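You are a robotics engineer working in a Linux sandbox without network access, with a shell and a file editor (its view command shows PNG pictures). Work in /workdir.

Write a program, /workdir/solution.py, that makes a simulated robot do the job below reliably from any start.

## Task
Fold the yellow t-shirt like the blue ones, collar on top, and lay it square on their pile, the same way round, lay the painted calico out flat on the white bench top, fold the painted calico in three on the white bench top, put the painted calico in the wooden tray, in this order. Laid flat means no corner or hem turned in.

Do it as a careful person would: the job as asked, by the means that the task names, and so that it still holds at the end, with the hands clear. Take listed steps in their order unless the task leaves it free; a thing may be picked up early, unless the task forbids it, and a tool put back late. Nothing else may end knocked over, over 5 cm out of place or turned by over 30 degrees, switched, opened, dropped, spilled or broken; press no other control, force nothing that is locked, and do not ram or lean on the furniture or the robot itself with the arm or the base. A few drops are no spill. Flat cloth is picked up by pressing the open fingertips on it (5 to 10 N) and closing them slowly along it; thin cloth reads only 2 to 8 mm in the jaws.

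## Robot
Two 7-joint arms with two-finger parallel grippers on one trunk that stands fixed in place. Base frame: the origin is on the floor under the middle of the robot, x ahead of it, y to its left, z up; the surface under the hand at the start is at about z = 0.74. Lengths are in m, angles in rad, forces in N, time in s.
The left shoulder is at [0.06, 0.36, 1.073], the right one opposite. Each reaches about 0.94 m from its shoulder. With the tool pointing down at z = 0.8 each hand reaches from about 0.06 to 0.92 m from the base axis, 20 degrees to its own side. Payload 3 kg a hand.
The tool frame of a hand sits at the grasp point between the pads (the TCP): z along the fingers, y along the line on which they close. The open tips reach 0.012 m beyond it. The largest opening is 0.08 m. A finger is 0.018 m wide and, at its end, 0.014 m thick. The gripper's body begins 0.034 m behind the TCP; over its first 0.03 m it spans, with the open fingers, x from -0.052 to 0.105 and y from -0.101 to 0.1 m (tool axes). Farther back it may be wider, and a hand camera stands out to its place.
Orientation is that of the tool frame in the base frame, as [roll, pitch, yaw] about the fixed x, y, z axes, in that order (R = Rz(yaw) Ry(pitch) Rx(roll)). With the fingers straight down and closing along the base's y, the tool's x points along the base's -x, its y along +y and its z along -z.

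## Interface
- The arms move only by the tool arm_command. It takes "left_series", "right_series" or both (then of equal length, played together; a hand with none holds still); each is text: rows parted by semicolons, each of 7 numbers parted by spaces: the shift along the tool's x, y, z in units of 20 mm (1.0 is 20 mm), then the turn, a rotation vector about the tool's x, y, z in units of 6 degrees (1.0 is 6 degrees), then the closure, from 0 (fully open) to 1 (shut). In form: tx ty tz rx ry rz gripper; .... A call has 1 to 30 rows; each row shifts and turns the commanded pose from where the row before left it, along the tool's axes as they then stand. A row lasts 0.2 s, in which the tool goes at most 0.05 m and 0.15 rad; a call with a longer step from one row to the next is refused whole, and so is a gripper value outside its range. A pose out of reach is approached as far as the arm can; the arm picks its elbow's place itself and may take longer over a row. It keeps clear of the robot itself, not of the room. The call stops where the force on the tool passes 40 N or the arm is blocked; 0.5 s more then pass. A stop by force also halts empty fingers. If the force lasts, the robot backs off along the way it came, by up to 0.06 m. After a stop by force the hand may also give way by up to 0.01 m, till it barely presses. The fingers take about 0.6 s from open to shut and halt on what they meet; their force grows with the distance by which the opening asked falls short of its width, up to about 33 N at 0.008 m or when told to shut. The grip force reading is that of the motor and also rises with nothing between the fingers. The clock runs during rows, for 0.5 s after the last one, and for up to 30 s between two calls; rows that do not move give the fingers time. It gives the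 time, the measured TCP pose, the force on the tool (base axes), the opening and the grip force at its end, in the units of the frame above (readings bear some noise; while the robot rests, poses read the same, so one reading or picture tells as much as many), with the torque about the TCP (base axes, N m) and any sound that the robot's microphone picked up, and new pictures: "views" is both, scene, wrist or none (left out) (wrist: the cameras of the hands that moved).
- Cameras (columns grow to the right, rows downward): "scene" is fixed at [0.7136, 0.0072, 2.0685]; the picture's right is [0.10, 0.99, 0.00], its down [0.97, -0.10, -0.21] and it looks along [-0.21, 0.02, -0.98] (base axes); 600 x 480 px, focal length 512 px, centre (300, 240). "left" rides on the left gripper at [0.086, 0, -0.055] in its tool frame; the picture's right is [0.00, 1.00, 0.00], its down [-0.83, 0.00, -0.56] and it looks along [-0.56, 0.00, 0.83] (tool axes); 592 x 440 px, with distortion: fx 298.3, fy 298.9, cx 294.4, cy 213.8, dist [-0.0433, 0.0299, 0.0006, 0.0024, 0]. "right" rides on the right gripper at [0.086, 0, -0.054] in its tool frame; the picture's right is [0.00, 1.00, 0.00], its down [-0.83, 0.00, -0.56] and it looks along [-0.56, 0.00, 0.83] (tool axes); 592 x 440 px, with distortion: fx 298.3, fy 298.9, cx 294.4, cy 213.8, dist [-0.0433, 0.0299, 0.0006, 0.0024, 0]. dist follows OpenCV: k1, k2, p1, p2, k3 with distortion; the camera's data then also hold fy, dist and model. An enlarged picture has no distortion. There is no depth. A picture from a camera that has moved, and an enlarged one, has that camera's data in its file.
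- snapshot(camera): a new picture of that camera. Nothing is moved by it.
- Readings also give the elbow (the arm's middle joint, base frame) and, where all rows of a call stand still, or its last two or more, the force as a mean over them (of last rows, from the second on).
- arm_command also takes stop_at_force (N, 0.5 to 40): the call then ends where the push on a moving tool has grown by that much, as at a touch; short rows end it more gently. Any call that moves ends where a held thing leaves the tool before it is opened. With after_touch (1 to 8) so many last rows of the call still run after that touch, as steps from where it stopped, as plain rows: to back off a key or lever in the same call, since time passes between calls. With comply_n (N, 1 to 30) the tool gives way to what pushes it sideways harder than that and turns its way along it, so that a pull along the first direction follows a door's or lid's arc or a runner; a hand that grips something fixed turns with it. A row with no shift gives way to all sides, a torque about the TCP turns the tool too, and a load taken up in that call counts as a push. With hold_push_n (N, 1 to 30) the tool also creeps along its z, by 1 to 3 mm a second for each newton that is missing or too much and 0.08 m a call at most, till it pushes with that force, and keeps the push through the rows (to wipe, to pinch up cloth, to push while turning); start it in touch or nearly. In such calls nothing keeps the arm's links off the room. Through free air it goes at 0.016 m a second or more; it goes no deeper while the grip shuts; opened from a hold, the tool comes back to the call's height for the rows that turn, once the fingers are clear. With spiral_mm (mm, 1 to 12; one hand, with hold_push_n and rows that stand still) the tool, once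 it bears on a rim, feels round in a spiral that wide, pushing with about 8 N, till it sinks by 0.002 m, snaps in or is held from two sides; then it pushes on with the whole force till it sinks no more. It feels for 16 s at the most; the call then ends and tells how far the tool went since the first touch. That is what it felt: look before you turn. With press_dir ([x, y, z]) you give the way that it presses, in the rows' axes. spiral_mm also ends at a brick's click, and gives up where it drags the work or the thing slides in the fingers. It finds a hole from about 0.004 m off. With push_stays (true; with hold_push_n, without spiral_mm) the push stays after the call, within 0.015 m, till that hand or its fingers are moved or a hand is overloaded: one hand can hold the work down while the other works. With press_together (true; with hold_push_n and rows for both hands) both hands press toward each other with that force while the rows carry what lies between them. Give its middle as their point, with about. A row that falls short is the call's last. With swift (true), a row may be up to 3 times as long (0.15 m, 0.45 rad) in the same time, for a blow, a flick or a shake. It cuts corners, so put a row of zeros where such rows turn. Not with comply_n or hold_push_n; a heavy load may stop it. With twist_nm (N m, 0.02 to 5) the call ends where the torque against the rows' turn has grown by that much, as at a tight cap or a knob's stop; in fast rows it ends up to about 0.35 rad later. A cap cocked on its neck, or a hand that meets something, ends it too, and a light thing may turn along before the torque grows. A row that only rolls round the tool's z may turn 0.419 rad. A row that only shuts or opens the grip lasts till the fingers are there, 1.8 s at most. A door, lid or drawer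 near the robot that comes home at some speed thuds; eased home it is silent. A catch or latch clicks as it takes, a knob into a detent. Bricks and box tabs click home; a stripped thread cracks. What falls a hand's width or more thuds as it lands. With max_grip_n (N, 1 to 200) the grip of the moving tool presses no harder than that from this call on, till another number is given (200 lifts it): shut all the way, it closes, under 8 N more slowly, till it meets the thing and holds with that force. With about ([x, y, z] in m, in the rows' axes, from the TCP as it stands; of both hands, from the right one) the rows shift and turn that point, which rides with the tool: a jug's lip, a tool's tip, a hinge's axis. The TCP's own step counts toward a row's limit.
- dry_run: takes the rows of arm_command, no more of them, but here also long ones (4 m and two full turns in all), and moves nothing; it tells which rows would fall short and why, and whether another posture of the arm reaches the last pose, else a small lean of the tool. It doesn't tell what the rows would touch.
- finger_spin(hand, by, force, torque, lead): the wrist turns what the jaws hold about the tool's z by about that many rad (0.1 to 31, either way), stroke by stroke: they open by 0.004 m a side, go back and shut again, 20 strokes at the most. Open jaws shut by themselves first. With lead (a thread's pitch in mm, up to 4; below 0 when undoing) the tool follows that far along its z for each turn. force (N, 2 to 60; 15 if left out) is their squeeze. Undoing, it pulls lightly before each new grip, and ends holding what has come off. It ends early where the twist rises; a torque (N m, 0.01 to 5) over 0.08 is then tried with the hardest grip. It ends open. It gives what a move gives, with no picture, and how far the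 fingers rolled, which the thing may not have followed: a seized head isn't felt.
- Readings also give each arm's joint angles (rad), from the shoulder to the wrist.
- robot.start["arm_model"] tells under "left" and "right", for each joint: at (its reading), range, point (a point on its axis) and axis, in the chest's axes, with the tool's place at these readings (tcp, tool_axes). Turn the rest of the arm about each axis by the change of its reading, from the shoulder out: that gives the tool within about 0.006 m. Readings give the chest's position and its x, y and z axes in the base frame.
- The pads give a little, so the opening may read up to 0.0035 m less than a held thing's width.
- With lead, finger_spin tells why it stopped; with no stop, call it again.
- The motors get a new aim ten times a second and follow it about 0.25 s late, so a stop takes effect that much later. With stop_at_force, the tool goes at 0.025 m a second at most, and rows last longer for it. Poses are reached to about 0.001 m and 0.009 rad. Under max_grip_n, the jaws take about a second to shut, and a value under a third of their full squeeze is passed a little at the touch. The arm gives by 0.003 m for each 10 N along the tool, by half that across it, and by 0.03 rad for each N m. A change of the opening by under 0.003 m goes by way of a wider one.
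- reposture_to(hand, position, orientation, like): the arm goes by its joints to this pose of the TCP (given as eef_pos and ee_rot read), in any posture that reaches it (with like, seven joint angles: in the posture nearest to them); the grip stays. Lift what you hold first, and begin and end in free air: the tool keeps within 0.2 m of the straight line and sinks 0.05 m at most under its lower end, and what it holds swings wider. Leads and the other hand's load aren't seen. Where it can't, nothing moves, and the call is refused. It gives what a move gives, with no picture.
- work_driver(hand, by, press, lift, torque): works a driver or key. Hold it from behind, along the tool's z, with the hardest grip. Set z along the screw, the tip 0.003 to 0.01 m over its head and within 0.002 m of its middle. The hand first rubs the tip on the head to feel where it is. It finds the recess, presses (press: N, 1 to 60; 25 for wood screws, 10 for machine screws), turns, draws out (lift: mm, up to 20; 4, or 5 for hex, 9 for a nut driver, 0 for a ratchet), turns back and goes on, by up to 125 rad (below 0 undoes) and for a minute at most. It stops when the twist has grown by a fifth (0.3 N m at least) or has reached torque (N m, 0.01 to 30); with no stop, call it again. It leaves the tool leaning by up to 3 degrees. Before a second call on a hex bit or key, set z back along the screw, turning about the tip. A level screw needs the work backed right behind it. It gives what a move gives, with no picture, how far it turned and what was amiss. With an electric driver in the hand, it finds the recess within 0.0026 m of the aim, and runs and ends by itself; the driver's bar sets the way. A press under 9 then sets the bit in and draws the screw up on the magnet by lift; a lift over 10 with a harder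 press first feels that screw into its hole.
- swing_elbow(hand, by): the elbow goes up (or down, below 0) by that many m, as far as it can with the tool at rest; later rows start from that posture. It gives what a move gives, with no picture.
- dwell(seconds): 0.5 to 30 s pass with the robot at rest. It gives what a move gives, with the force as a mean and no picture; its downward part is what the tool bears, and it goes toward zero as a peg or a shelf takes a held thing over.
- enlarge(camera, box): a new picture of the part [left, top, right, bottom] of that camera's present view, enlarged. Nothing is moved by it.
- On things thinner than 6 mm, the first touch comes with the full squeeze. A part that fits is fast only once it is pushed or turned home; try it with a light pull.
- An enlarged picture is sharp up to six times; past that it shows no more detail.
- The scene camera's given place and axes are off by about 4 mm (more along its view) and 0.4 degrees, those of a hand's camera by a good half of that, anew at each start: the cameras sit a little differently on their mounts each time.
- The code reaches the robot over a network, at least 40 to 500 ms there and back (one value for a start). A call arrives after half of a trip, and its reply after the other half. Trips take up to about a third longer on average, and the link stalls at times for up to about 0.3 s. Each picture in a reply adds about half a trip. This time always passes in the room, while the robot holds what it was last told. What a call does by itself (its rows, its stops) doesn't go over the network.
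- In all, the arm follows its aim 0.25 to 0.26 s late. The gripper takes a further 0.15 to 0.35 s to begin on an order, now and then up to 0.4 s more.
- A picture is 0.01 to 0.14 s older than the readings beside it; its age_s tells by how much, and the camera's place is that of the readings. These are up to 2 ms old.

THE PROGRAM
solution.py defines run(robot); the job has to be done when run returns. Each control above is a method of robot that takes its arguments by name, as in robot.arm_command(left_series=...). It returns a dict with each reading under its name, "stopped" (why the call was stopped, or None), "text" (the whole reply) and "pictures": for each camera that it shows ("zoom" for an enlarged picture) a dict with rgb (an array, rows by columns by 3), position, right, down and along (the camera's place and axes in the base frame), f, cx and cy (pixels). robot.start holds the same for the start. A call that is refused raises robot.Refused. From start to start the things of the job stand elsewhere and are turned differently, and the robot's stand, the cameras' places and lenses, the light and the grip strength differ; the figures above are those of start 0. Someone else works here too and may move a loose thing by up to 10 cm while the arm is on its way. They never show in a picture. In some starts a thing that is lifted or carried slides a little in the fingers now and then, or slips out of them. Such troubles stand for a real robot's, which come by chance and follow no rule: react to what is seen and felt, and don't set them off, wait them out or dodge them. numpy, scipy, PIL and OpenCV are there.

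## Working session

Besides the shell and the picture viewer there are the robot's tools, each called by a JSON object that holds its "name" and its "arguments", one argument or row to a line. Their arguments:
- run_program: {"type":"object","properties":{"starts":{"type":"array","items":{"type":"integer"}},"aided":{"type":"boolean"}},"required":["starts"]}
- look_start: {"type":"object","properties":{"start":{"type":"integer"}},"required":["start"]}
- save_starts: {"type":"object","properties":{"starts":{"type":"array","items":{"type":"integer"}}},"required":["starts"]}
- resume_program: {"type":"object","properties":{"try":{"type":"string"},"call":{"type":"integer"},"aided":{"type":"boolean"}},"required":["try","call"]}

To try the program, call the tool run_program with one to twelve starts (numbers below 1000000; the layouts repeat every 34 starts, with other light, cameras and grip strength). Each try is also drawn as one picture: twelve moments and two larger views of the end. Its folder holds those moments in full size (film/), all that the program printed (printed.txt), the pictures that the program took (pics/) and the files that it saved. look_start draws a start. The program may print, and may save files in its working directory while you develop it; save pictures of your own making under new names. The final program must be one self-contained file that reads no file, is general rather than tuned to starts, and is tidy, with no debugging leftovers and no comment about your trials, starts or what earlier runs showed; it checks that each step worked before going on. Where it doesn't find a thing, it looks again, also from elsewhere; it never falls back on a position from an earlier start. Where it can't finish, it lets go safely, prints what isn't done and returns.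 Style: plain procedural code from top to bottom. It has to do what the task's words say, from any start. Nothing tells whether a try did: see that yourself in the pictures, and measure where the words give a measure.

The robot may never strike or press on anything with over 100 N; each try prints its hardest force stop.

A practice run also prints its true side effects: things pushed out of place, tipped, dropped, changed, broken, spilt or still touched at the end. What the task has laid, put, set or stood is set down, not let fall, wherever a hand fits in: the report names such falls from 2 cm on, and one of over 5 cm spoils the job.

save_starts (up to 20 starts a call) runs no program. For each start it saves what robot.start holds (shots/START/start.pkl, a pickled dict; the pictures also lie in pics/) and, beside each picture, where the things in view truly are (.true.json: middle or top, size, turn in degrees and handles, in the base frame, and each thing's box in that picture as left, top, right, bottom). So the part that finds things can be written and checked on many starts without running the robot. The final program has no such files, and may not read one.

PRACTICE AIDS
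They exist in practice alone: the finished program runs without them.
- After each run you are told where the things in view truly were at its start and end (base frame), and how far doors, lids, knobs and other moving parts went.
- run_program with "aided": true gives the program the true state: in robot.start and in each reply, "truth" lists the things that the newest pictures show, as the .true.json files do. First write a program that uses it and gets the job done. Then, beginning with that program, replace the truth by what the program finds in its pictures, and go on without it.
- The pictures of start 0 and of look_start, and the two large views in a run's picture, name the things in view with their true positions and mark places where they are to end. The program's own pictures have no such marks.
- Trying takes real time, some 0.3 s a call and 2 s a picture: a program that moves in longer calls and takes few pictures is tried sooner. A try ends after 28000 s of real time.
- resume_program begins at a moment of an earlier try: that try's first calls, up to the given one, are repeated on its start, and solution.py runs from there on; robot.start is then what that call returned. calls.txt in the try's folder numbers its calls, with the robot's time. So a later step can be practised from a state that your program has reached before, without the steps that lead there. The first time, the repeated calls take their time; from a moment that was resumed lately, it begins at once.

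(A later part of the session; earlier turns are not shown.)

View /workdir/v1.png

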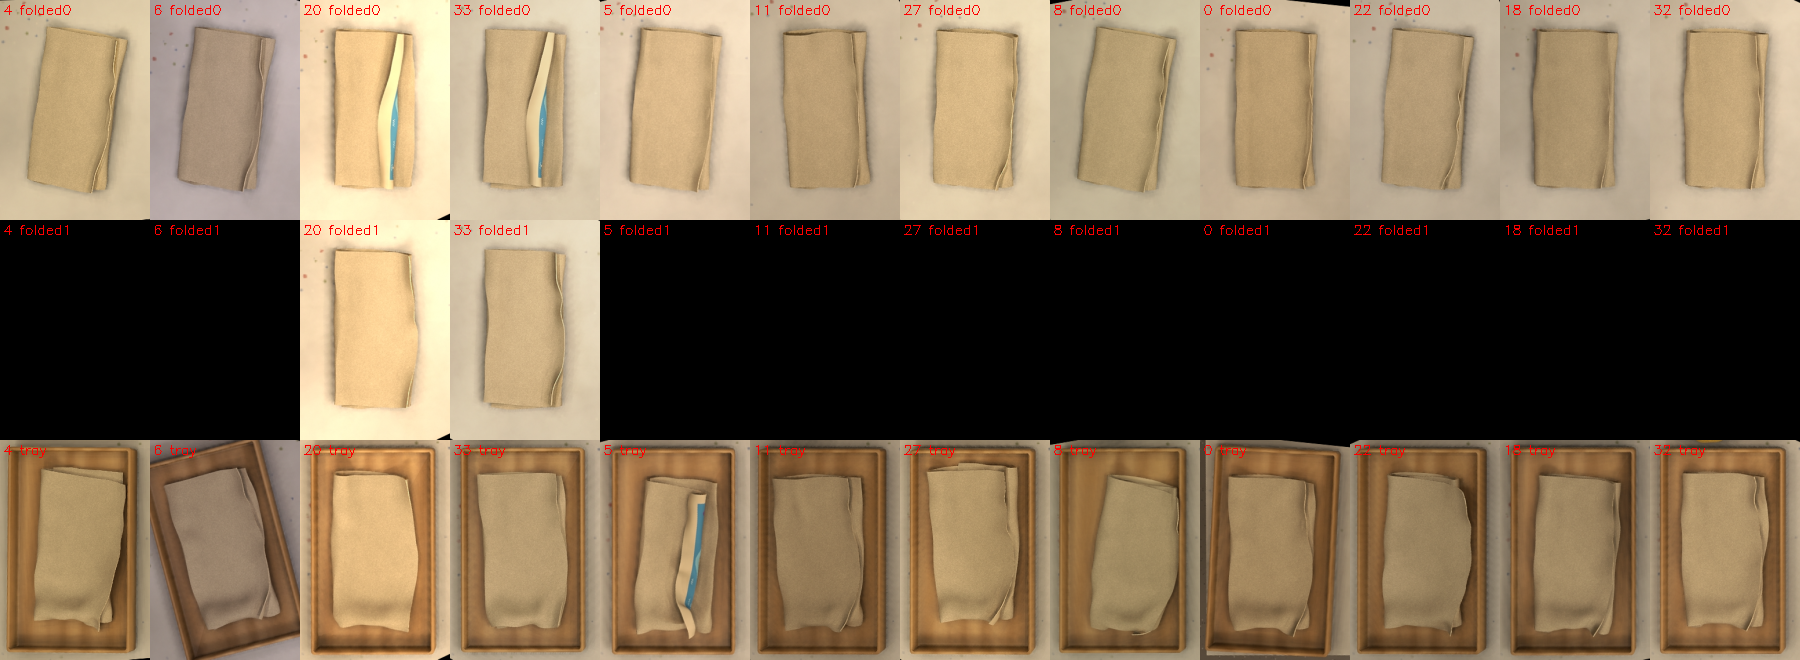

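```bash
cd /workdir; ls; ls dev; ls runs | tail; cat dev/mk2.sh; wc dev/final.py; sed -n 1,330p dev/final.py
```

```text
__pycache__
dev
pics
runs
shots
solution.py
start0
tt.py
v1.png
v2.png
v_P.png
v_T.png
_ids.py
core.py
e1.py
e10.py
e11.py
e12.py
e2.py
e3.py
e4.py
e5.py
e6.py
e7.py
e8.py
e9.py
f1.py
f10.py
f11.py
f2.py
f3.py
f4.py
f5.py
f6.py
f7.py
f8.py
f9.py
final.py
final_017.py
g1.py
grid.py
hook.py
lg.sh
lg2.sh
lib0.py
lib1.py
mk.sh
mk2.sh
mock.py
mock2.py
mont.py
pick.py
rc.py
rect.py
see.py
sum.sh
t1.py
t_dry.py
tips.py
tr.py
v1.py
v2.py
var.py
vis.py
x1.py
x2.py
x3.py
x_common.py
022_start18
022_start20
022_start22
022_start27
022_start32
022_start33
022_start4
022_start5
022_start6
022_start8
#!/bin/bash
cd /workdir; cat dev/final.py "$@" > solution.py; python3 -m py_compile solution.py; date
  965  6091 44484 dev/final.py
"""Folds the yellow t-shirt onto the blue pile, then spreads the calico, folds it in three and lays it in the tray.

Every step is look, act, look again. A hand's state is [x, y, z, yaw, lean x, lean y, closure] in m and degrees.
A thing is a dict with its outline's points, its middle, its axes u and v, and its length and width along them.
"""
import cv2
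import numpy as np
from scipy.ndimage import distance_transform_edt, map_coordinates
from scipy.optimize import least_squares
from scipy.spatial.transform import Rotation

TABLE = 0.74
TOUCH = TABLE + 0.0145                  # the TCP's height with the fingertips on cloth
PILE_TOP = TABLE + 0.042
BENCH = (0.17, 1.0, -0.72, 0.84)        # the area that is searched: x from, to, y from, to
CALICO = (0.417, 0.267)                 # its size when flat

HANDS = ('left', 'right')
SIDE = {'left': 1, 'right': -1}
SHOULDER = {h: np.array([0.06, 0.36 * SIDE[h]]) for h in HANDS}
READY = {h: np.array([0.45, 0.30 * SIDE[h], 0.95]) for h in HANDS}
PARK = {h: np.array([0.35, 0.56 * SIDE[h], 1.25]) for h in HANDS}
REACH = 0.79                            # from a shoulder, with the fingers straight down
NEAREST = 0.312                         # the least x at which both hands work side by side
IN_LINE = 0.233                         # the least distance between two hands, one behind the other
X, Y = np.eye(2)

# Pinches across an edge: the inner finger stands `bite` inside it, the outer one `margin` outside.
SHIRT_EDGE = {'bite': 0.028, 'margin': 0.010, 'rows': 2}
SHIRT_FOLD = {'bite': 0.030, 'margin': 0.015, 'rows': 2, 'tilt': 8}
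CALICO_EDGE = {'bite': 0.040, 'margin': 0.010, 'rows': 8}
ALL_LAYERS = {'bite': 0.060, 'margin': 0.015, 'rows': 7, 'tilt': 2}

S = {}                                  # the robot, its last reply, the cameras' corrections, the pile and the tray


# ---------------------------------------------------------------------------------------------- plane geometry

def unit(degrees):
    return np.array([np.cos(np.radians(degrees)), np.sin(np.radians(degrees))])


def angle(e):
    return np.degrees(np.arctan2(e[1], e[0]))


def perp(e):
    return np.array([-e[1], e[0]])


def turned(p, degrees):
    return p[0] * unit(degrees) + p[1] * perp(unit(degrees))


def farthest(points, direction):
    return points[np.argmax(points @ direction)]


def reach(hand, p):
    return np.linalg.norm(np.asarray(p)[:2] - SHOULDER[hand])


def box_of(points, u):
    """Fits a rectangle to the sides of an area given by its points, starting from the axis u."""
    for _ in range(3):
        axis = u
        uv = np.c_[points @ axis, points @ perp(axis)]
        sides, slopes, weights = [], [], []
        for k in (0, 1):
            across, along = uv[:, k], uv[:, 1 - k]
            first, last = np.percentile(along, [0.5, 99.5])
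            cuts = {t: across[np.abs(along - t) < 0.002] for t in first + np.linspace(0.15, 0.85, 21) * (last - first)}
            t = np.array([t for t in cuts if len(cuts[t])])
            i, j = np.triu_indices(len(t), 3)
            for pick in (np.min, np.max):
                side = np.array([pick(cuts[x]) for x in t])
                wobble = np.std(side - np.polyval(np.polyfit(t, side, 1), t))
                sides.append(np.median(side))
                slopes.append(np.median((side[j] - side[i]) / (t[j] - t[i])) * (1 if k else -1))
                weights.append((np.ptp(t) / (0.001 + wobble)) ** 2)
        u = unit(angle(axis) + np.degrees(np.average(slopes, weights=weights)))
    u0, u1, v0, v1 = sides
    return {'points': points, 'mid': (u0 + u1) / 2 * axis + (v0 + v1) / 2 * perp(axis), 'u': axis, 'v': perp(axis),
            'length': u1 - u0, 'width': v1 - v0}


def long_axis(points, near):
    _, (a, b), turn = cv2.minAreaRect(points.astype('f4'))
    axis = unit(turn + (90 if b > a else 0))
    return axis if axis @ near >= 0 else -axis


def inside(xy, thing, margin):
    d = xy - thing['mid']
    return np.maximum(abs(d @ thing['u']) - thing['length'] / 2, abs(d @ thing['v']) - thing['width'] / 2) < margin


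def corner(thing, along_u, along_v):
    return farthest(thing['points'], along_u * thing['u'] + along_v * thing['v'])


def area(points):
    return len(points) * 1e-6


def is_rectangle(thing, length, width, slack):
    """Whether the thing has about that size, with nothing sticking out of it."""
    return (abs(thing['length'] - length) < slack and abs(thing['width'] - width) < slack
            and inside(thing['points'], thing, slack).all())


# ---------------------------------------------------------------------------------------------- moving the arms

def tool(yaw, lean):
    """The tool's axes: fingers down and closing along y, turned by yaw, their tips then swung toward lean."""
    swing = Rotation.from_rotvec(np.radians([lean[1], -lean[0], 0.0]))
    return (swing * Rotation.from_euler('z', yaw, degrees=True)).as_matrix() @ np.diag([-1.0, 1.0, -1.0])


def yaw_along(direction, near):
    """The yaw next to `near` at which the fingers close along that direction."""
    yaw = angle(direction) - 90
    return yaw + 180 * np.round((near - yaw) / 180)


def closure(opening):
    return float(np.clip(1 - opening / 0.08, 0, 1))


def spot(p, z, yaw=0.0, grip=1.0, lean=(0, 0)):
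    return np.r_[p[0], p[1], z, yaw, lean, grip]


def shifted(s, shift, rise=0.0):
    return s + np.r_[shift, rise, 0, 0, 0, 0]


def state(hand):
    axes = Rotation.from_euler('xyz', S['now'][hand + '_ee_rot']).as_matrix()
    z = axes[:, 2]
    lean = np.degrees(np.arccos(np.clip(-z[2], -1, 1))) * z[:2] / max(np.linalg.norm(z[:2]), 1e-9)
    yaw = -angle((tool(0, lean).T @ axes)[:2, 0])
    q = S['now'][hand + '_joint angles']
    wound = SIDE[hand] * np.degrees(q[6] - q[0] - q[2])
    return np.r_[S['now'][hand + '_eef_pos'], yaw + 360 * np.round((wound - yaw) / 360), lean, S['grip'][hand]]


def gap(hand):
    return S['now'][hand + '_finger_gap']


def holds(hand):
    return S['grip'][hand] > 0.99 and gap(hand) > 0.0008


def series(states):
    axes = [tool(s[3], s[4:6]) for s in states]
    rows = [np.r_[a.T @ (t - s)[:3] / 0.02, np.degrees(Rotation.from_matrix(a.T @ b).as_rotvec()) / 6, t[6]]
            for s, t, a, b in zip(states, states[1:], axes, axes[1:])]
    return '; '.join(' '.join(f'{x:.4f}' for x in row) for row in rows)


def send(paths, **options):
    """Plays one state a row, splitting rows that are too long. Tells whether the hands got to the end."""
    full = {h: np.vstack([state(h), paths[h]]) for h in paths}
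    steps = [np.diff(a, axis=0) for a in full.values()]
    need = np.max([np.maximum(np.linalg.norm(d[:, :3], axis=1) / 0.047, np.linalg.norm(d[:, 3:6], axis=1) / 8)
                   for d in steps], axis=0)
    parts = np.maximum(np.ceil(need), 1)
    t = np.concatenate([[0]] + [i + np.arange(1, n + 1) / n for i, n in enumerate(parts)])
    full = {h: np.column_stack([np.interp(t, np.arange(len(a)), column) for column in a.T]) for h, a in full.items()}
    for i in range(0, len(t) - 1, 30):
        piece = {h: a[i:i + 31] for h, a in full.items()}
        S['now'] = S['robot'].arm_command(**{h + '_series': series(a) for h, a in piece.items()}, **options)
        S['grip'].update({h: a[-1, 6] for h, a in piece.items()})
        short = max(np.linalg.norm((state(h) - a[-1])[:3]) for h, a in piece.items())
        if S['now']['stopped'] or short > 0.015:
            return False
    return True


def plan(at, ways, step=0.045, settle=0):
    """Rows from the states `at` through the waypoints; each way bends round the arm's own shoulder."""
    paths = {h: [] for h in ways}
    for goals in zip(*ways.values()):
        goals = dict(zip(ways, goals))
        n = int(np.ceil(max(max(np.linalg.norm((goals[h] - at[h])[:3]) / step,
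                                np.linalg.norm((goals[h] - at[h])[3:6]) / 7.5, 0.1) for h in ways)))
        for h in ways:
            rows = np.linspace(at[h], goals[h], n + 1)[1:]
            least = np.minimum(0.34, np.linspace(reach(h, at[h]), reach(h, goals[h]), n + 1)[1:, None])
            out = rows[:, :2] - SHOULDER[h]
            rows[:, :2] = SHOULDER[h] + out * np.maximum(1, least / np.linalg.norm(out, axis=1, keepdims=True))
            paths[h] += list(rows)
        at = goals
    return {h: np.array(rows + [rows[-1]] * settle) for h, rows in paths.items()}


def move(ways, step=0.045, settle=0, **options):
    return send(plan({h: state(h) for h in ways}, ways, step, settle), **options)


def above(states):
    """The states raised clear of the bench, in easy reach, with two close hands drawn apart."""
    out = {h: np.r_[s[:2], max(s[2], 0.88), s[3:]] for h, s in states.items()}
    if len(out) == 2:
        d = (out['left'] - out['right'])[:2]
        for h in out:
            out[h][:2] += SIDE[h] / 2 * (max(0, 0.33 / np.linalg.norm(d) - 1) * d + max(0, 0.13 - d[1]) * Y)
    for h, s in out.items():
        s[:2] = SHOULDER[h] + (s[:2] - SHOULDER[h]) * np.clip(reach(h, s), 0.36, 0.78) / reach(h, s)
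    return out


def approach(goals):
    over = above(goals)
    first = {h: np.r_[READY[h], s[3] * 0.7, 0, 0, s[6]] if state(h)[2] > 1.12 else over[h] for h, s in goals.items()}
    return move({h: [first[h], over[h], goals[h]] for h in goals}, settle=2)


def park():
    """Takes the hands out of the scene camera's view: together, else one by one, else by the joints."""
    for hands in (HANDS, ['right'], ['left'], ['right']):
        busy = {h: state(h) for h in hands if np.linalg.norm(state(h)[:3] - PARK[h]) > 0.03}
        if busy:
            over = above(busy)
            risen = {h: np.r_[s[:2], max(s[2], 0.82), s[3:]] for h, s in busy.items()} if hands == HANDS else over
            move({h: [risen[h], over[h], np.r_[READY[h], s[3] * 0.7, 0, 0, s[6]], np.r_[PARK[h], 0, 0, 0, s[6]]]
                  for h, s in busy.items()})
    for h in HANDS:
        if np.linalg.norm(state(h)[:3] - PARK[h]) > 0.03:
            S['now'] = S['robot'].reposture_to(hand=h, position=PARK[h].tolist(), orientation=[np.pi, 0, np.pi])


# ---------------------------------------------------------------------------------------------- seeing

def project(pic, points):
    d = np.asarray(points, float) - np.asarray(pic['position'])
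    depth = d @ np.asarray(pic['along'])
    x, y = (d @ np.asarray(pic[k]) / np.maximum(depth, 1e-3) for k in ('right', 'down'))
    if pic['camera'] in HANDS:
        k1, k2, p1, p2, k3 = pic['dist']
        x, y = np.clip(x, -2, 2), np.clip(y, -2, 2)
        r2 = x * x + y * y
        s = 1 + r2 * (k1 + r2 * (k2 + r2 * k3))
        x, y = x * s + 2 * p1 * x * y + p2 * (r2 + 2 * x * x), y * s + p1 * (r2 + 2 * y * y) + 2 * p2 * x * y
    return pic['cx'] + pic['f'] * x, pic['cy'] + pic.get('fy', pic['f']) * y, depth


def snapshot(camera):
    return dict(S['robot'].snapshot(camera=camera)['pictures'][camera], camera=camera)


def enlarged(scene, box):
    u, v, _ = project(scene, [[x, y, TABLE] for x in box[:2] for y in box[2:]])
    height, width = scene['rgb'].shape[:2]
    part = [int(max(0, u.min())), int(max(0, v.min())), int(min(width, u.max())), int(min(height, v.max()))]
    return dict(S['robot'].enlarge(camera='scene', box=part)['pictures']['zoom'], camera='scene')


def hand_survey():
    """The bench as the hand cameras see it from its two ends and from nearer the middle."""
    pics = []
    for y in (0.72, 0.42, 0.16):
        move({h: [spot((0.55, y * SIDE[h]), 1.15, -90 * SIDE[h], 0)] for h in HANDS}, settle=2)
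        pics += [snapshot(h) for h in HANDS]
    return pics


def sample(pic, xy, z):
    """The colours at the places xy at height z, as log ratios against the white bench (warmer: the bench near by)."""
    on_hand = pic['camera'] in HANDS
    seen_at = xy if on_hand else xy @ S['warp'][:, :2].T + S['warp'][:, 2]
    u, v, depth = project(pic, np.dstack([seen_at, np.full(xy.shape[:2], z)]))
    height, width = pic['rgb'].shape[:2]
    above_fingers = 0.62 * height if on_hand else height - 1
    ok = (depth > 0.02) & (u > 1) & (u < width - 1) & (v > 1) & (v < above_fingers)
    rgb = cv2.remap(np.ascontiguousarray(pic['rgb']), (u - 0.5).astype('f4'), (v - 0.5).astype('f4'),
                    cv2.INTER_LINEAR, borderMode=cv2.BORDER_REPLICATE)
    r, g, b = np.log(cv2.GaussianBlur(rgb.astype('f4'), (0, 0), 1.0) + 6).transpose(2, 0, 1)
    red, warm = r - g - S['white'][pic['camera']][0], g - b - S['white'][pic['camera']][1]
    plain = ok & (np.abs(warm) < 0.06) & (np.abs(red) < 0.1)
    level = np.percentile(g[plain], 75) if plain.sum() > 20 else np.median(g)
    tint = cv2.blur(warm * plain, (201, 201)) / (cv2.blur(plain.astype('f4'), (201, 201)) + 0.02)
    return {'xy': xy, 'ok': ok, 'red': red, 'warm': warm, 'warmer': warm - tint, 'light': g - level,
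            'depth': np.where(ok, depth, 9)}


def top_view(pics, box, z=TABLE + 0.002):
    """The box seen from straight above, a pixel to the mm, each place taken from the nearest camera that shows it."""
    xy = np.dstack(np.meshgrid(np.arange(box[0], box[1], 0.001), np.arange(box[2], box[3], 0.001), indexing='ij'))
    view = sample(pics[0], xy, z)
    for pic in pics[1:]:
        other = sample(pic, xy, z)
        nearer = other['depth'] < view['depth']
        for key in view:
            view[key][nearer] = other[key][nearer]
    return view


def is_yellow(view):
    return view['ok'] & (view['warm'] > 0.44) & (view['red'] > -0.01) & (view['red'] < 0.42 * view['warm'] - 0.023)


def is_blue(view):
    return view['ok'] & (view['red'] < -0.22) & (view['warm'] < -0.08)


def is_wood(view):
    brown = (view['warm'] > 0.22) & (view['red'] > np.maximum(0.13, 0.42 * view['warm']))
    return view['ok'] & brown & (view['light'] > -1.6)


def is_coloured(view):
    return view['ok'] & ((np.abs(view['warmer']) > 0.068) | (np.abs(view['red']) > 0.2)) & (view['light'] > -0.95)


def is_cream(view):
    return (view['warmer'] > 0.08) & (view['warmer'] < 0.26) & (view['light'] > -0.45) & (np.abs(view['red']) < 0.12)


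def morph(mask, operation, size):
    return cv2.morphologyEx(mask.astype('u1'), operation, np.ones((size, size))) > 0


def blob(mask, opening, weight=None):
    """The largest part of a mask, or that with the most weight, its holes filled."""
    opened, empty = morph(mask, cv2.MORPH_OPEN, opening).astype('u1'), np.zeros(mask.shape, 'u1')
    outlines = cv2.findContours(opened, cv2.RETR_EXTERNAL, cv2.CHAIN_APPROX_NONE)[0]
    parts = [cv2.drawContours(empty.copy(), [o], -1, 1, -1) > 0 for o in outlines if cv2.contourArea(o) > 1000]
```

```bash
cd /workdir; sed -n 330,680p dev/final.py
```

```text
    parts = [cv2.drawContours(empty.copy(), [o], -1, 1, -1) > 0 for o in outlines if cv2.contourArea(o) > 1000]
    return max(parts, key=lambda part: (part if weight is None else weight[part]).sum(), default=empty > 0)


def hull(mask):
    filled = mask.astype('u1')
    if mask.any():
        cv2.fillConvexPoly(filled, cv2.convexHull(cv2.findNonZero(filled)), 1)
    return filled > 0


def block_points(pics, box, test, top, opening):
    """The footprint of the largest dark block of a colour: what its outlines at its foot and at its top share."""
    shared = True
    for z in (TABLE + 0.004, top):
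        view = top_view(pics, box, z)
        shared = shared & hull(blob(test(view), opening, -view['light'] * test(view)))
    return view['xy'][shared]


def pile_points(pics, box):
    return block_points(pics, box, is_blue, PILE_TOP - 0.004, 7)


def tray_points(pics, box):
    return block_points(pics, box, is_wood, TABLE + 0.025, 9)


def shirt_points(pics, box):
    view = top_view(pics, box)
    return view['xy'][blob(is_yellow(view), 7)]


def packet_points(pics, box, base=TABLE):
    """The folded shirt, together with its print, which reaches round the fold."""
    view = top_view(pics, box, base + 0.008)
    warm = morph(view['ok'] & (view['warm'] > 0.35), cv2.MORPH_CLOSE, 15)
    return view['xy'][hull(blob(warm, 7, is_yellow(view)))]


def laid_packet_points(pics, box):
    return packet_points(pics, box, PILE_TOP)


def calico_points(pics, box):
    view = top_view(pics, box)
    shirt = blob(is_yellow(view), 7)
    mask = is_coloured(view) & ~inside(view['xy'], S['pile'], 0.02) & ~inside(view['xy'], S['tray'], 0.008)
    if shirt.sum() > 15000:
        mask &= ~morph(shirt, cv2.MORPH_DILATE, 13)
    mask = morph(morph(mask, cv2.MORPH_OPEN, 3), cv2.MORPH_CLOSE, 5)
    return view['xy'][blob(blob(mask, 1, is_cream(view)), 9)]


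def stowed_calico_points(pics, box):
    view = top_view(pics, box, TABLE + 0.012)
    mask = is_coloured(view) & ~is_wood(view) & inside(view['xy'], S['tray'], 0.06)
    return view['xy'][blob(mask, 15, inside(view['xy'], S['tray'], 0))]


def look(points_of, name, least=0.02):
    """The points that a thing covers: from the scene camera, at a second go, else from the hand cameras."""
    park()
    for _ in range(2):
        scene = snapshot('scene')
        points = points_of([scene], BENCH)
        if area(points) > least:
            (x0, y0), (x1, y1) = points.min(0) - 0.07, points.max(0) + 0.07
            closer = points_of([enlarged(scene, (x0, x1, y0, y1))], (x0, x1, y0, y1))
            return closer if area(closer) > 0.8 * area(points) else points
    points = points_of(hand_survey(), BENCH)
    park()
    if area(points) < least:
        raise RuntimeError(f'{name} is nowhere to be seen')
    return points


def find_pile_and_tray():
    S['pile'] = box_of(look(pile_points, 'the blue pile', 0.03), X)
    points = look(tray_points, 'the tray', 0.06)
    S['tray'] = box_of(points, long_axis(points, X))


def follow(key, points_of):
    """Takes over the new place of the pile or the tray if a picture shows the whole of it somewhere else."""
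    old, points = S[key], points_of([snapshot('scene')], BENCH)
    if area(points) > 0.8 * area(old['points']):
        new = box_of(points, old['u'])
        same_size = max(abs(new[k] - old[k]) for k in ('length', 'width')) < 0.01
        if same_size and np.linalg.norm(new['mid'] - old['mid']) > 0.012:
            S[key] = new


def edge_shift(pic, p, normal, z):
    """How far beyond p a hand camera shows the step from warm cloth to white bench; None if it shows none there."""
    out, side = np.arange(-0.042, 0.036, 0.001), np.arange(-0.009, 0.0095, 0.001)
    view = sample(pic, p + out[:, None, None] * normal + side[None, :, None] * perp(normal), z)
    warm, red = np.median(view['warm'], axis=1), np.median(view['red'], axis=1)
    drops = np.zeros(len(out))
    for i in range(6, len(out) - 9):
        drop, beyond = warm[i - 5:i].mean() - warm[i:i + 5].mean(), slice(i + 3, i + 9)
        if -0.12 < warm[beyond].min() and warm[beyond].max() < 0.16 + 0.2 * drop and abs(red[beyond]).max() < 0.25:
            drops[i] = drop
    return out[np.argmax(drops)] - 0.0005 if drops.max() > 0.055 and view['ok'].mean() > 0.9 else None


def calibrate_cameras():
    """Takes each camera's white from the bench, and fits the scene camera's view of the shirt to the hand cameras'."""
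    box = (0.19, 0.88, -0.28, 0.56)
    move({h: [spot((0.45, 0.22 * SIDE[h]), 1.08, 0, 0)] for h in HANDS}, settle=2)
    hand_pics = [snapshot(h) for h in HANDS]
    park()
    scene = enlarged(snapshot('scene'), box)
    for pic in hand_pics + [scene]:
        for cast in (0.3, 0.08):
            view = top_view([pic], (0.33, 0.85, -0.25, 0.45))
            plain = view['ok'] & (np.abs(view['warm']) < cast) & (np.abs(view['red']) < cast)
            if plain.sum() > 2000:
                plain &= view['light'] > np.percentile(view['light'][plain], 90) - 0.3
                S['white'][pic['camera']] += [np.median(view[k][plain]) for k in ('red', 'warm')]

    rim = []
    for view in (top_view([pic], box) for pic in hand_pics):
        shirt = blob(is_yellow(view), 7)
        seen = cv2.erode(view['ok'].astype('u1'), np.ones((9, 9)), borderValue=0) > 0
        rim += list(view['xy'][shirt & ~morph(shirt, cv2.MORPH_ERODE, 3) & seen][::3])
    view = top_view([scene], box)
    shirt = blob(is_yellow(view), 7)
    if len(rim) < 50 or not shirt.any():
        return
    rim, mid = np.array(rim), view['xy'][shirt].mean(0)
    distance = np.where(shirt, 1 - distance_transform_edt(shirt), distance_transform_edt(~shirt))

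    def warp(p):
        linear = np.array([[1 + p[2], -p[3]], [p[3], 1 + p[2]]])
        return np.c_[linear, mid - linear @ mid + p[:2]]

    def misfit(p):
        pixels = (rim @ warp(p)[:, :2].T + warp(p)[:, 2] - [box[0], box[2]]) * 1000
        d = map_coordinates(distance, pixels.T, order=1, mode='nearest') - p[4]
        return np.r_[np.sign(d) * np.sqrt(np.log1p((d / 3) ** 2) * 60 / len(d)), p[2] / 0.003, p[3] / 0.005, p[4]]

    fit = least_squares(misfit, np.zeros(5), x_scale=[0.001, 0.001, 0.003, 0.003, 1]).x
    if np.linalg.norm(fit[:2]) < 0.03:
        S['warp'] = warp(fit)


# ---------------------------------------------------------------------------------------------- handling cloth

def touch_down(goals, thick):
    """Lowers the hands to just above the cloth. Returns the still rows in which they then press, or None."""
    move({h: [s] for h, s in goals.items()}, step=0.02, stop_at_force=8)
    if any(np.linalg.norm((state(h) - s)[:3]) > 0.01 for h, s in goals.items()):
        return None
    return {h: [state(h)] * (7 + int(thick / 0.003)) for h in goals}


def press_along(at, places, thick, opening):
    """Presses the fingertips on the cloth (at: hand -> place, yaw) and takes them through places (hand -> the like)."""
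    goals = {h: spot(p, TOUCH + thick + 0.002, yaw, closure(opening)) for h, (p, yaw) in at.items()}
    if approach({h: shifted(s, (0, 0), 0.04) for h, s in goals.items()}):
        rows = touch_down(goals, thick)
        if rows:
            send({h: np.array(rows[h] + [np.r_[p, rows[h][0][2], yaw, rows[h][0][4:]] for p, yaw in places[h]])
                  for h in at}, hold_push_n=4)


def slide(at, pivot, legs, thick=0.004, opening=0.06):
    """Slides the cloth over the bench; each leg gives the pivot's shift and the turn, counted from the start."""
    marks = np.array([[0, 0, 0]] + [np.r_[shift, turn] for shift, turn in legs], float)
    radius = max(np.linalg.norm(p - pivot) for p, _ in at.values())
    steps = []
    for a, b in zip(marks, marks[1:]):
        way, turn = np.linalg.norm((b - a)[:2]), abs(b - a)[2]
        rows = int(np.ceil(max((way + radius * np.radians(turn)) / 0.018, turn / 7.5, 2)))
        steps += list(np.linspace(a, b, rows + 1)[1:])
    places = {h: [(pivot + s[:2] + turned(p - pivot, s[2]), yaw + s[2]) for s in steps] for h, (p, yaw) in at.items()}
    press_along(at, places, thick, opening)


def let_go(ahead, opening=0.03, sweep=0.025):
    """Opens the fingers and brushes the part that they held down flat, toward `ahead`, before they rise."""
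    stroke = ((0, 0.0005), (0, 0.001), (0, 0.0015), (0, 0.002), (0.33, 0.003), (0.66, 0.004), (1, 0.008),
              (1.2, 0.025), (1.2, 0.06))
    send({h: np.array([shifted(np.r_[state(h)[:6], closure(opening)], d * sweep * part, rise) for part, rise in stroke])
          for h, d in ahead.items()})


def pinch(at, wary, bite, margin, rows, tilt=0, thick=0.0):
    """Pinches the cloth across its edge (at: hand -> point on the edge, outward normal, yaw to keep near).

    The hand cameras correct the points. If they show the edge gone, a wary pinch is given up for a new look.
    """
    grip = closure(bite + margin)
    goals = {h: spot(p + n * (margin - bite) / 2, TOUCH + thick + 0.003, yaw_along(n, yaw), grip, -tilt * n)
             for h, (p, n, yaw) in at.items()}
    if not approach({h: shifted(s, (0, 0), 0.047) for h, s in goals.items()}):
        return False
    seen = {h: edge_shift(snapshot(h), p, n, TABLE + 0.002 + thick / 3) for h, (p, n, _) in at.items()}
    shifts = {h: d for h, d in seen.items() if d is not None and abs(d) < 0.018}
    if wary and not shifts:
        return False
    still = touch_down({h: shifted(s, shifts.get(h, 0) * at[h][1]) for h, s in goals.items()}, thick)
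    if not still:
        return False
    shut = {h: np.r_[still[h][0][:6], 1] for h in at}
    if not send({h: np.vstack([still[h], np.linspace(still[h][0], shut[h], rows + 1)[1:]]) for h in at}, hold_push_n=7):
        send({h: np.array([state(h)] * 2) for h in at})
    if all(holds(h) for h in at):
        return True
    let_go({h: n for h, (_, n, _) in at.items()}, sweep=0.015)
    return False


def carry(legs):
    """Plays legs of rows with cloth in the fingers and tells whether it got there.

    Where a hand loses it or is stopped, a last leg that is well along is finished; else the cloth is taken back.
    """
    trail = {h: [shifted(state(h), (0, 0), 0.003)] for h in legs[0]}
    for leg in legs:
        if send(leg) and all(holds(h) for h in leg):
            trail = {h: trail[h] + list(leg[h]) for h in leg}
            continue
        off = sum(np.linalg.norm((leg[h] - state(h))[:, :3], axis=1) for h in leg)
        row = int(np.argmin(off))
        if leg is legs[-1] and row > 0.55 * len(off):
            send({h: leg[h][row:] for h in leg})
            return True
        send({h: np.array(trail[h] + list(leg[h][:row]))[::-1] for h in leg})
        return False
    return True


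def fold_over(at, normal, flaps, land, sweep=0.025, rows=14):
    """Turns pinched edges over a crease that lies `flaps` (hand -> distance) behind the fingers, and lets go."""
    arcs, ahead = {}, {}
    between = np.mean([state(h)[:2] for h in at], axis=0)
    for h, (_, n, _) in at.items():
        s = state(h)
        ahead[h] = n - 2 * (n @ normal) * normal
        turn = yaw_along(ahead[h], s[3]) - s[3]
        end = s[:2] - 2 * flaps[h] * normal
        lean = np.interp(reach(h, end), [0.68, 0.82], [0, 12]) * (end - SHOULDER[h]) / reach(h, end)
        wrists_apart = 4 * (between - s[:2]) / max(np.linalg.norm(between - s[:2]), 0.01)
        t = np.linspace(0, 1, rows + 1)[1:]
        heights = s[2] + 0.002 + (TOUCH + land - s[2]) * t + 0.58 * flaps[h] * np.sin(np.pi * t)
        arcs[h] = np.array([spot(s[:2] + (end - s[:2]) * part, z, s[3] + turn * part, 1,
                                 lean * part + wrists_apart * min(1, 5 * part))
                            for part, z in zip((1 - np.cos(np.pi * t)) / 2, heights)])
    if carry([arcs]):
        let_go(ahead, sweep=sweep)
    else:
        let_go({h: n for h, (_, n, _) in at.items()}, sweep=sweep)


def peel(hands, normal, length):
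    """Rows that lift a pinched end till cloth of that length hangs free."""
    return {h: np.array([spot(state(h)[:2] - normal * 0.7 * length * t, state(h)[2] + (length + 0.06) * t, state(h)[3])
                         for t in np.linspace(0, 1, 13)[1:]]) for h in hands}


# ---------------------------------------------------------------------------------------------- the shirt

def look_at_shirt():
    """The shirt, with the axes and the size of its body's lower part and the middle of its hem."""
    points, u = look(shirt_points, 'the yellow shirt'), X
    for _ in range(4):
        body = box_of(points[points @ u < (points @ u).min() + 0.22], u)
        u = body['u']
    return dict(body, points=points, hem=body['mid'] - body['length'] / 2 * u)


def hem_line():
    """The x at which the hem is both on the bench, like the pile, and near enough for the far end to be reached."""
    return max(NEAREST, S['pile']['mid'][0] - 0.135)


def sticking_out(shirt, side, crease):
    """Pinches for the hem corner and the sleeve on that side, if they lie beyond the crease."""
    u, out = shirt['u'], side * shirt['v']
    upper = shirt['points'][(shirt['points'] - shirt['hem']) @ u > 0.22]
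    cuff = 0.85 * out - 0.53 * u
    at = {'right': (corner(shirt, -1, side) + 0.022 * u, out, 0),
          'left': (farthest(upper, out) - 0.022 * side * perp(-cuff), cuff, 0)}
    return {h: at[h] for h in at if at[h][0] @ out - crease > 0.04}


def fold_left_side(shirt, half, keep):
    """Folds the left side in to `keep` from the middle. The shirt is first slid to where the right hand gets at it."""
    for attempt in range(6):
        u, v = shirt['u'], shirt['v']
        hem = shirt['hem'] + (half - shirt['width'] / 2) * v
        crease = hem @ v + keep
        at = sticking_out(shirt, 1, crease)
        if not at:
            return shirt
        push = (hem_line() - hem[0]) * X * (hem[0] < NEAREST - 0.02)
        beyond = reach('right', hem + 0.022 * u + half * v + push) - REACH
        if attempt < 3 and (push.any() or beyond > 0.005):
            turn = np.degrees((beyond + 0.005) / 0.35) if beyond > 0 else 0
            slide({'right': (hem + 0.1 * u, 0), 'left': (hem + 0.37 * u, 0)}, hem + 0.37 * u, [(push, turn)])
        elif pinch(at, attempt < 2, **SHIRT_EDGE):
            fold_over(at, v, {h: at[h][0] @ v - crease - SHIRT_EDGE['bite'] for h in at}, 0.0065)
        shirt = look_at_shirt()
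    raise RuntimeError('its left side stays open')


def fold_right_side(shirt, sleeve, keep):
    """Draws the shirt away from the pile till its right sleeve lies free, then folds that side in."""
    for attempt in range(7):
        u, v = shirt['u'], shirt['v']
        hem = shirt['hem'] + (shirt['width'] / 2 - keep) * v
        crease = keep - hem @ v
        at = sticking_out(shirt, -1, crease)
        if not at:
            return
        covered = len(at) == 2 and (hem - farthest(shirt['points'], -v)) @ v < sleeve - 0.015
        if attempt == 0 or attempt < 3 and covered:
            shift = (hem_line() - hem[0]) * X + (0.035 if attempt else 0.06) * Y
            on_body = {'right': (hem + 0.09 * u - 0.02 * v, 0), 'left': (hem + 0.37 * u - 0.06 * v, 0)}
            slide(on_body, hem, [(shift, -angle(u))])
        elif pinch(at, attempt < 2, **SHIRT_EDGE):
            fold_over(at, -v, {h: -at[h][0] @ v - crease - SHIRT_EDGE['bite'] for h in at}, 0.0065)
        shirt = look_at_shirt()
    raise RuntimeError('its right side stays open')


def end_pinches(cloth, end):
    """Pinches for both hands, back to back, at the near (-1) or far (1) end of the folded shirt."""
    n = end * cloth['u']
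    return {h: (cloth['mid'] + n * cloth['length'] / 2 + SIDE[h] * 0.068 * cloth['v'], n, -90 * SIDE[h]) for h in HANDS}


def fold_hem_to_collar(lane):
    """Brings the strip into the lane and folds it in half. Returns the packet and the strip's length."""
    length = 0
    for attempt in range(7):
        strip = box_of(look(shirt_points, 'the yellow shirt'), X)
        mid, u = strip['mid'], strip['u']
        length = max(length, np.ptp(strip['points'] @ u))
        if strip['length'] < 0.65 * length:
            return strip, length
        shift = np.array([hem_line() + strip['length'] / 2, lane]) - mid
        if attempt < 3 and (np.abs(shift).max() > 0.015 or abs(angle(u)) > 5):
            slide({h: (mid + SIDE[h] * 0.14 * u, 0) for h in HANDS}, mid, [(shift, -angle(u))], thick=0.006)
            continue
        at = end_pinches(strip, -1)
        if pinch(at, attempt < 2, thick=0.004, **SHIRT_EDGE):
            # The hem goes a little past the collar, as the pinch that lifts the packet draws it back.
            flap = length / 2 + 0.006 - SHIRT_EDGE['bite']
```

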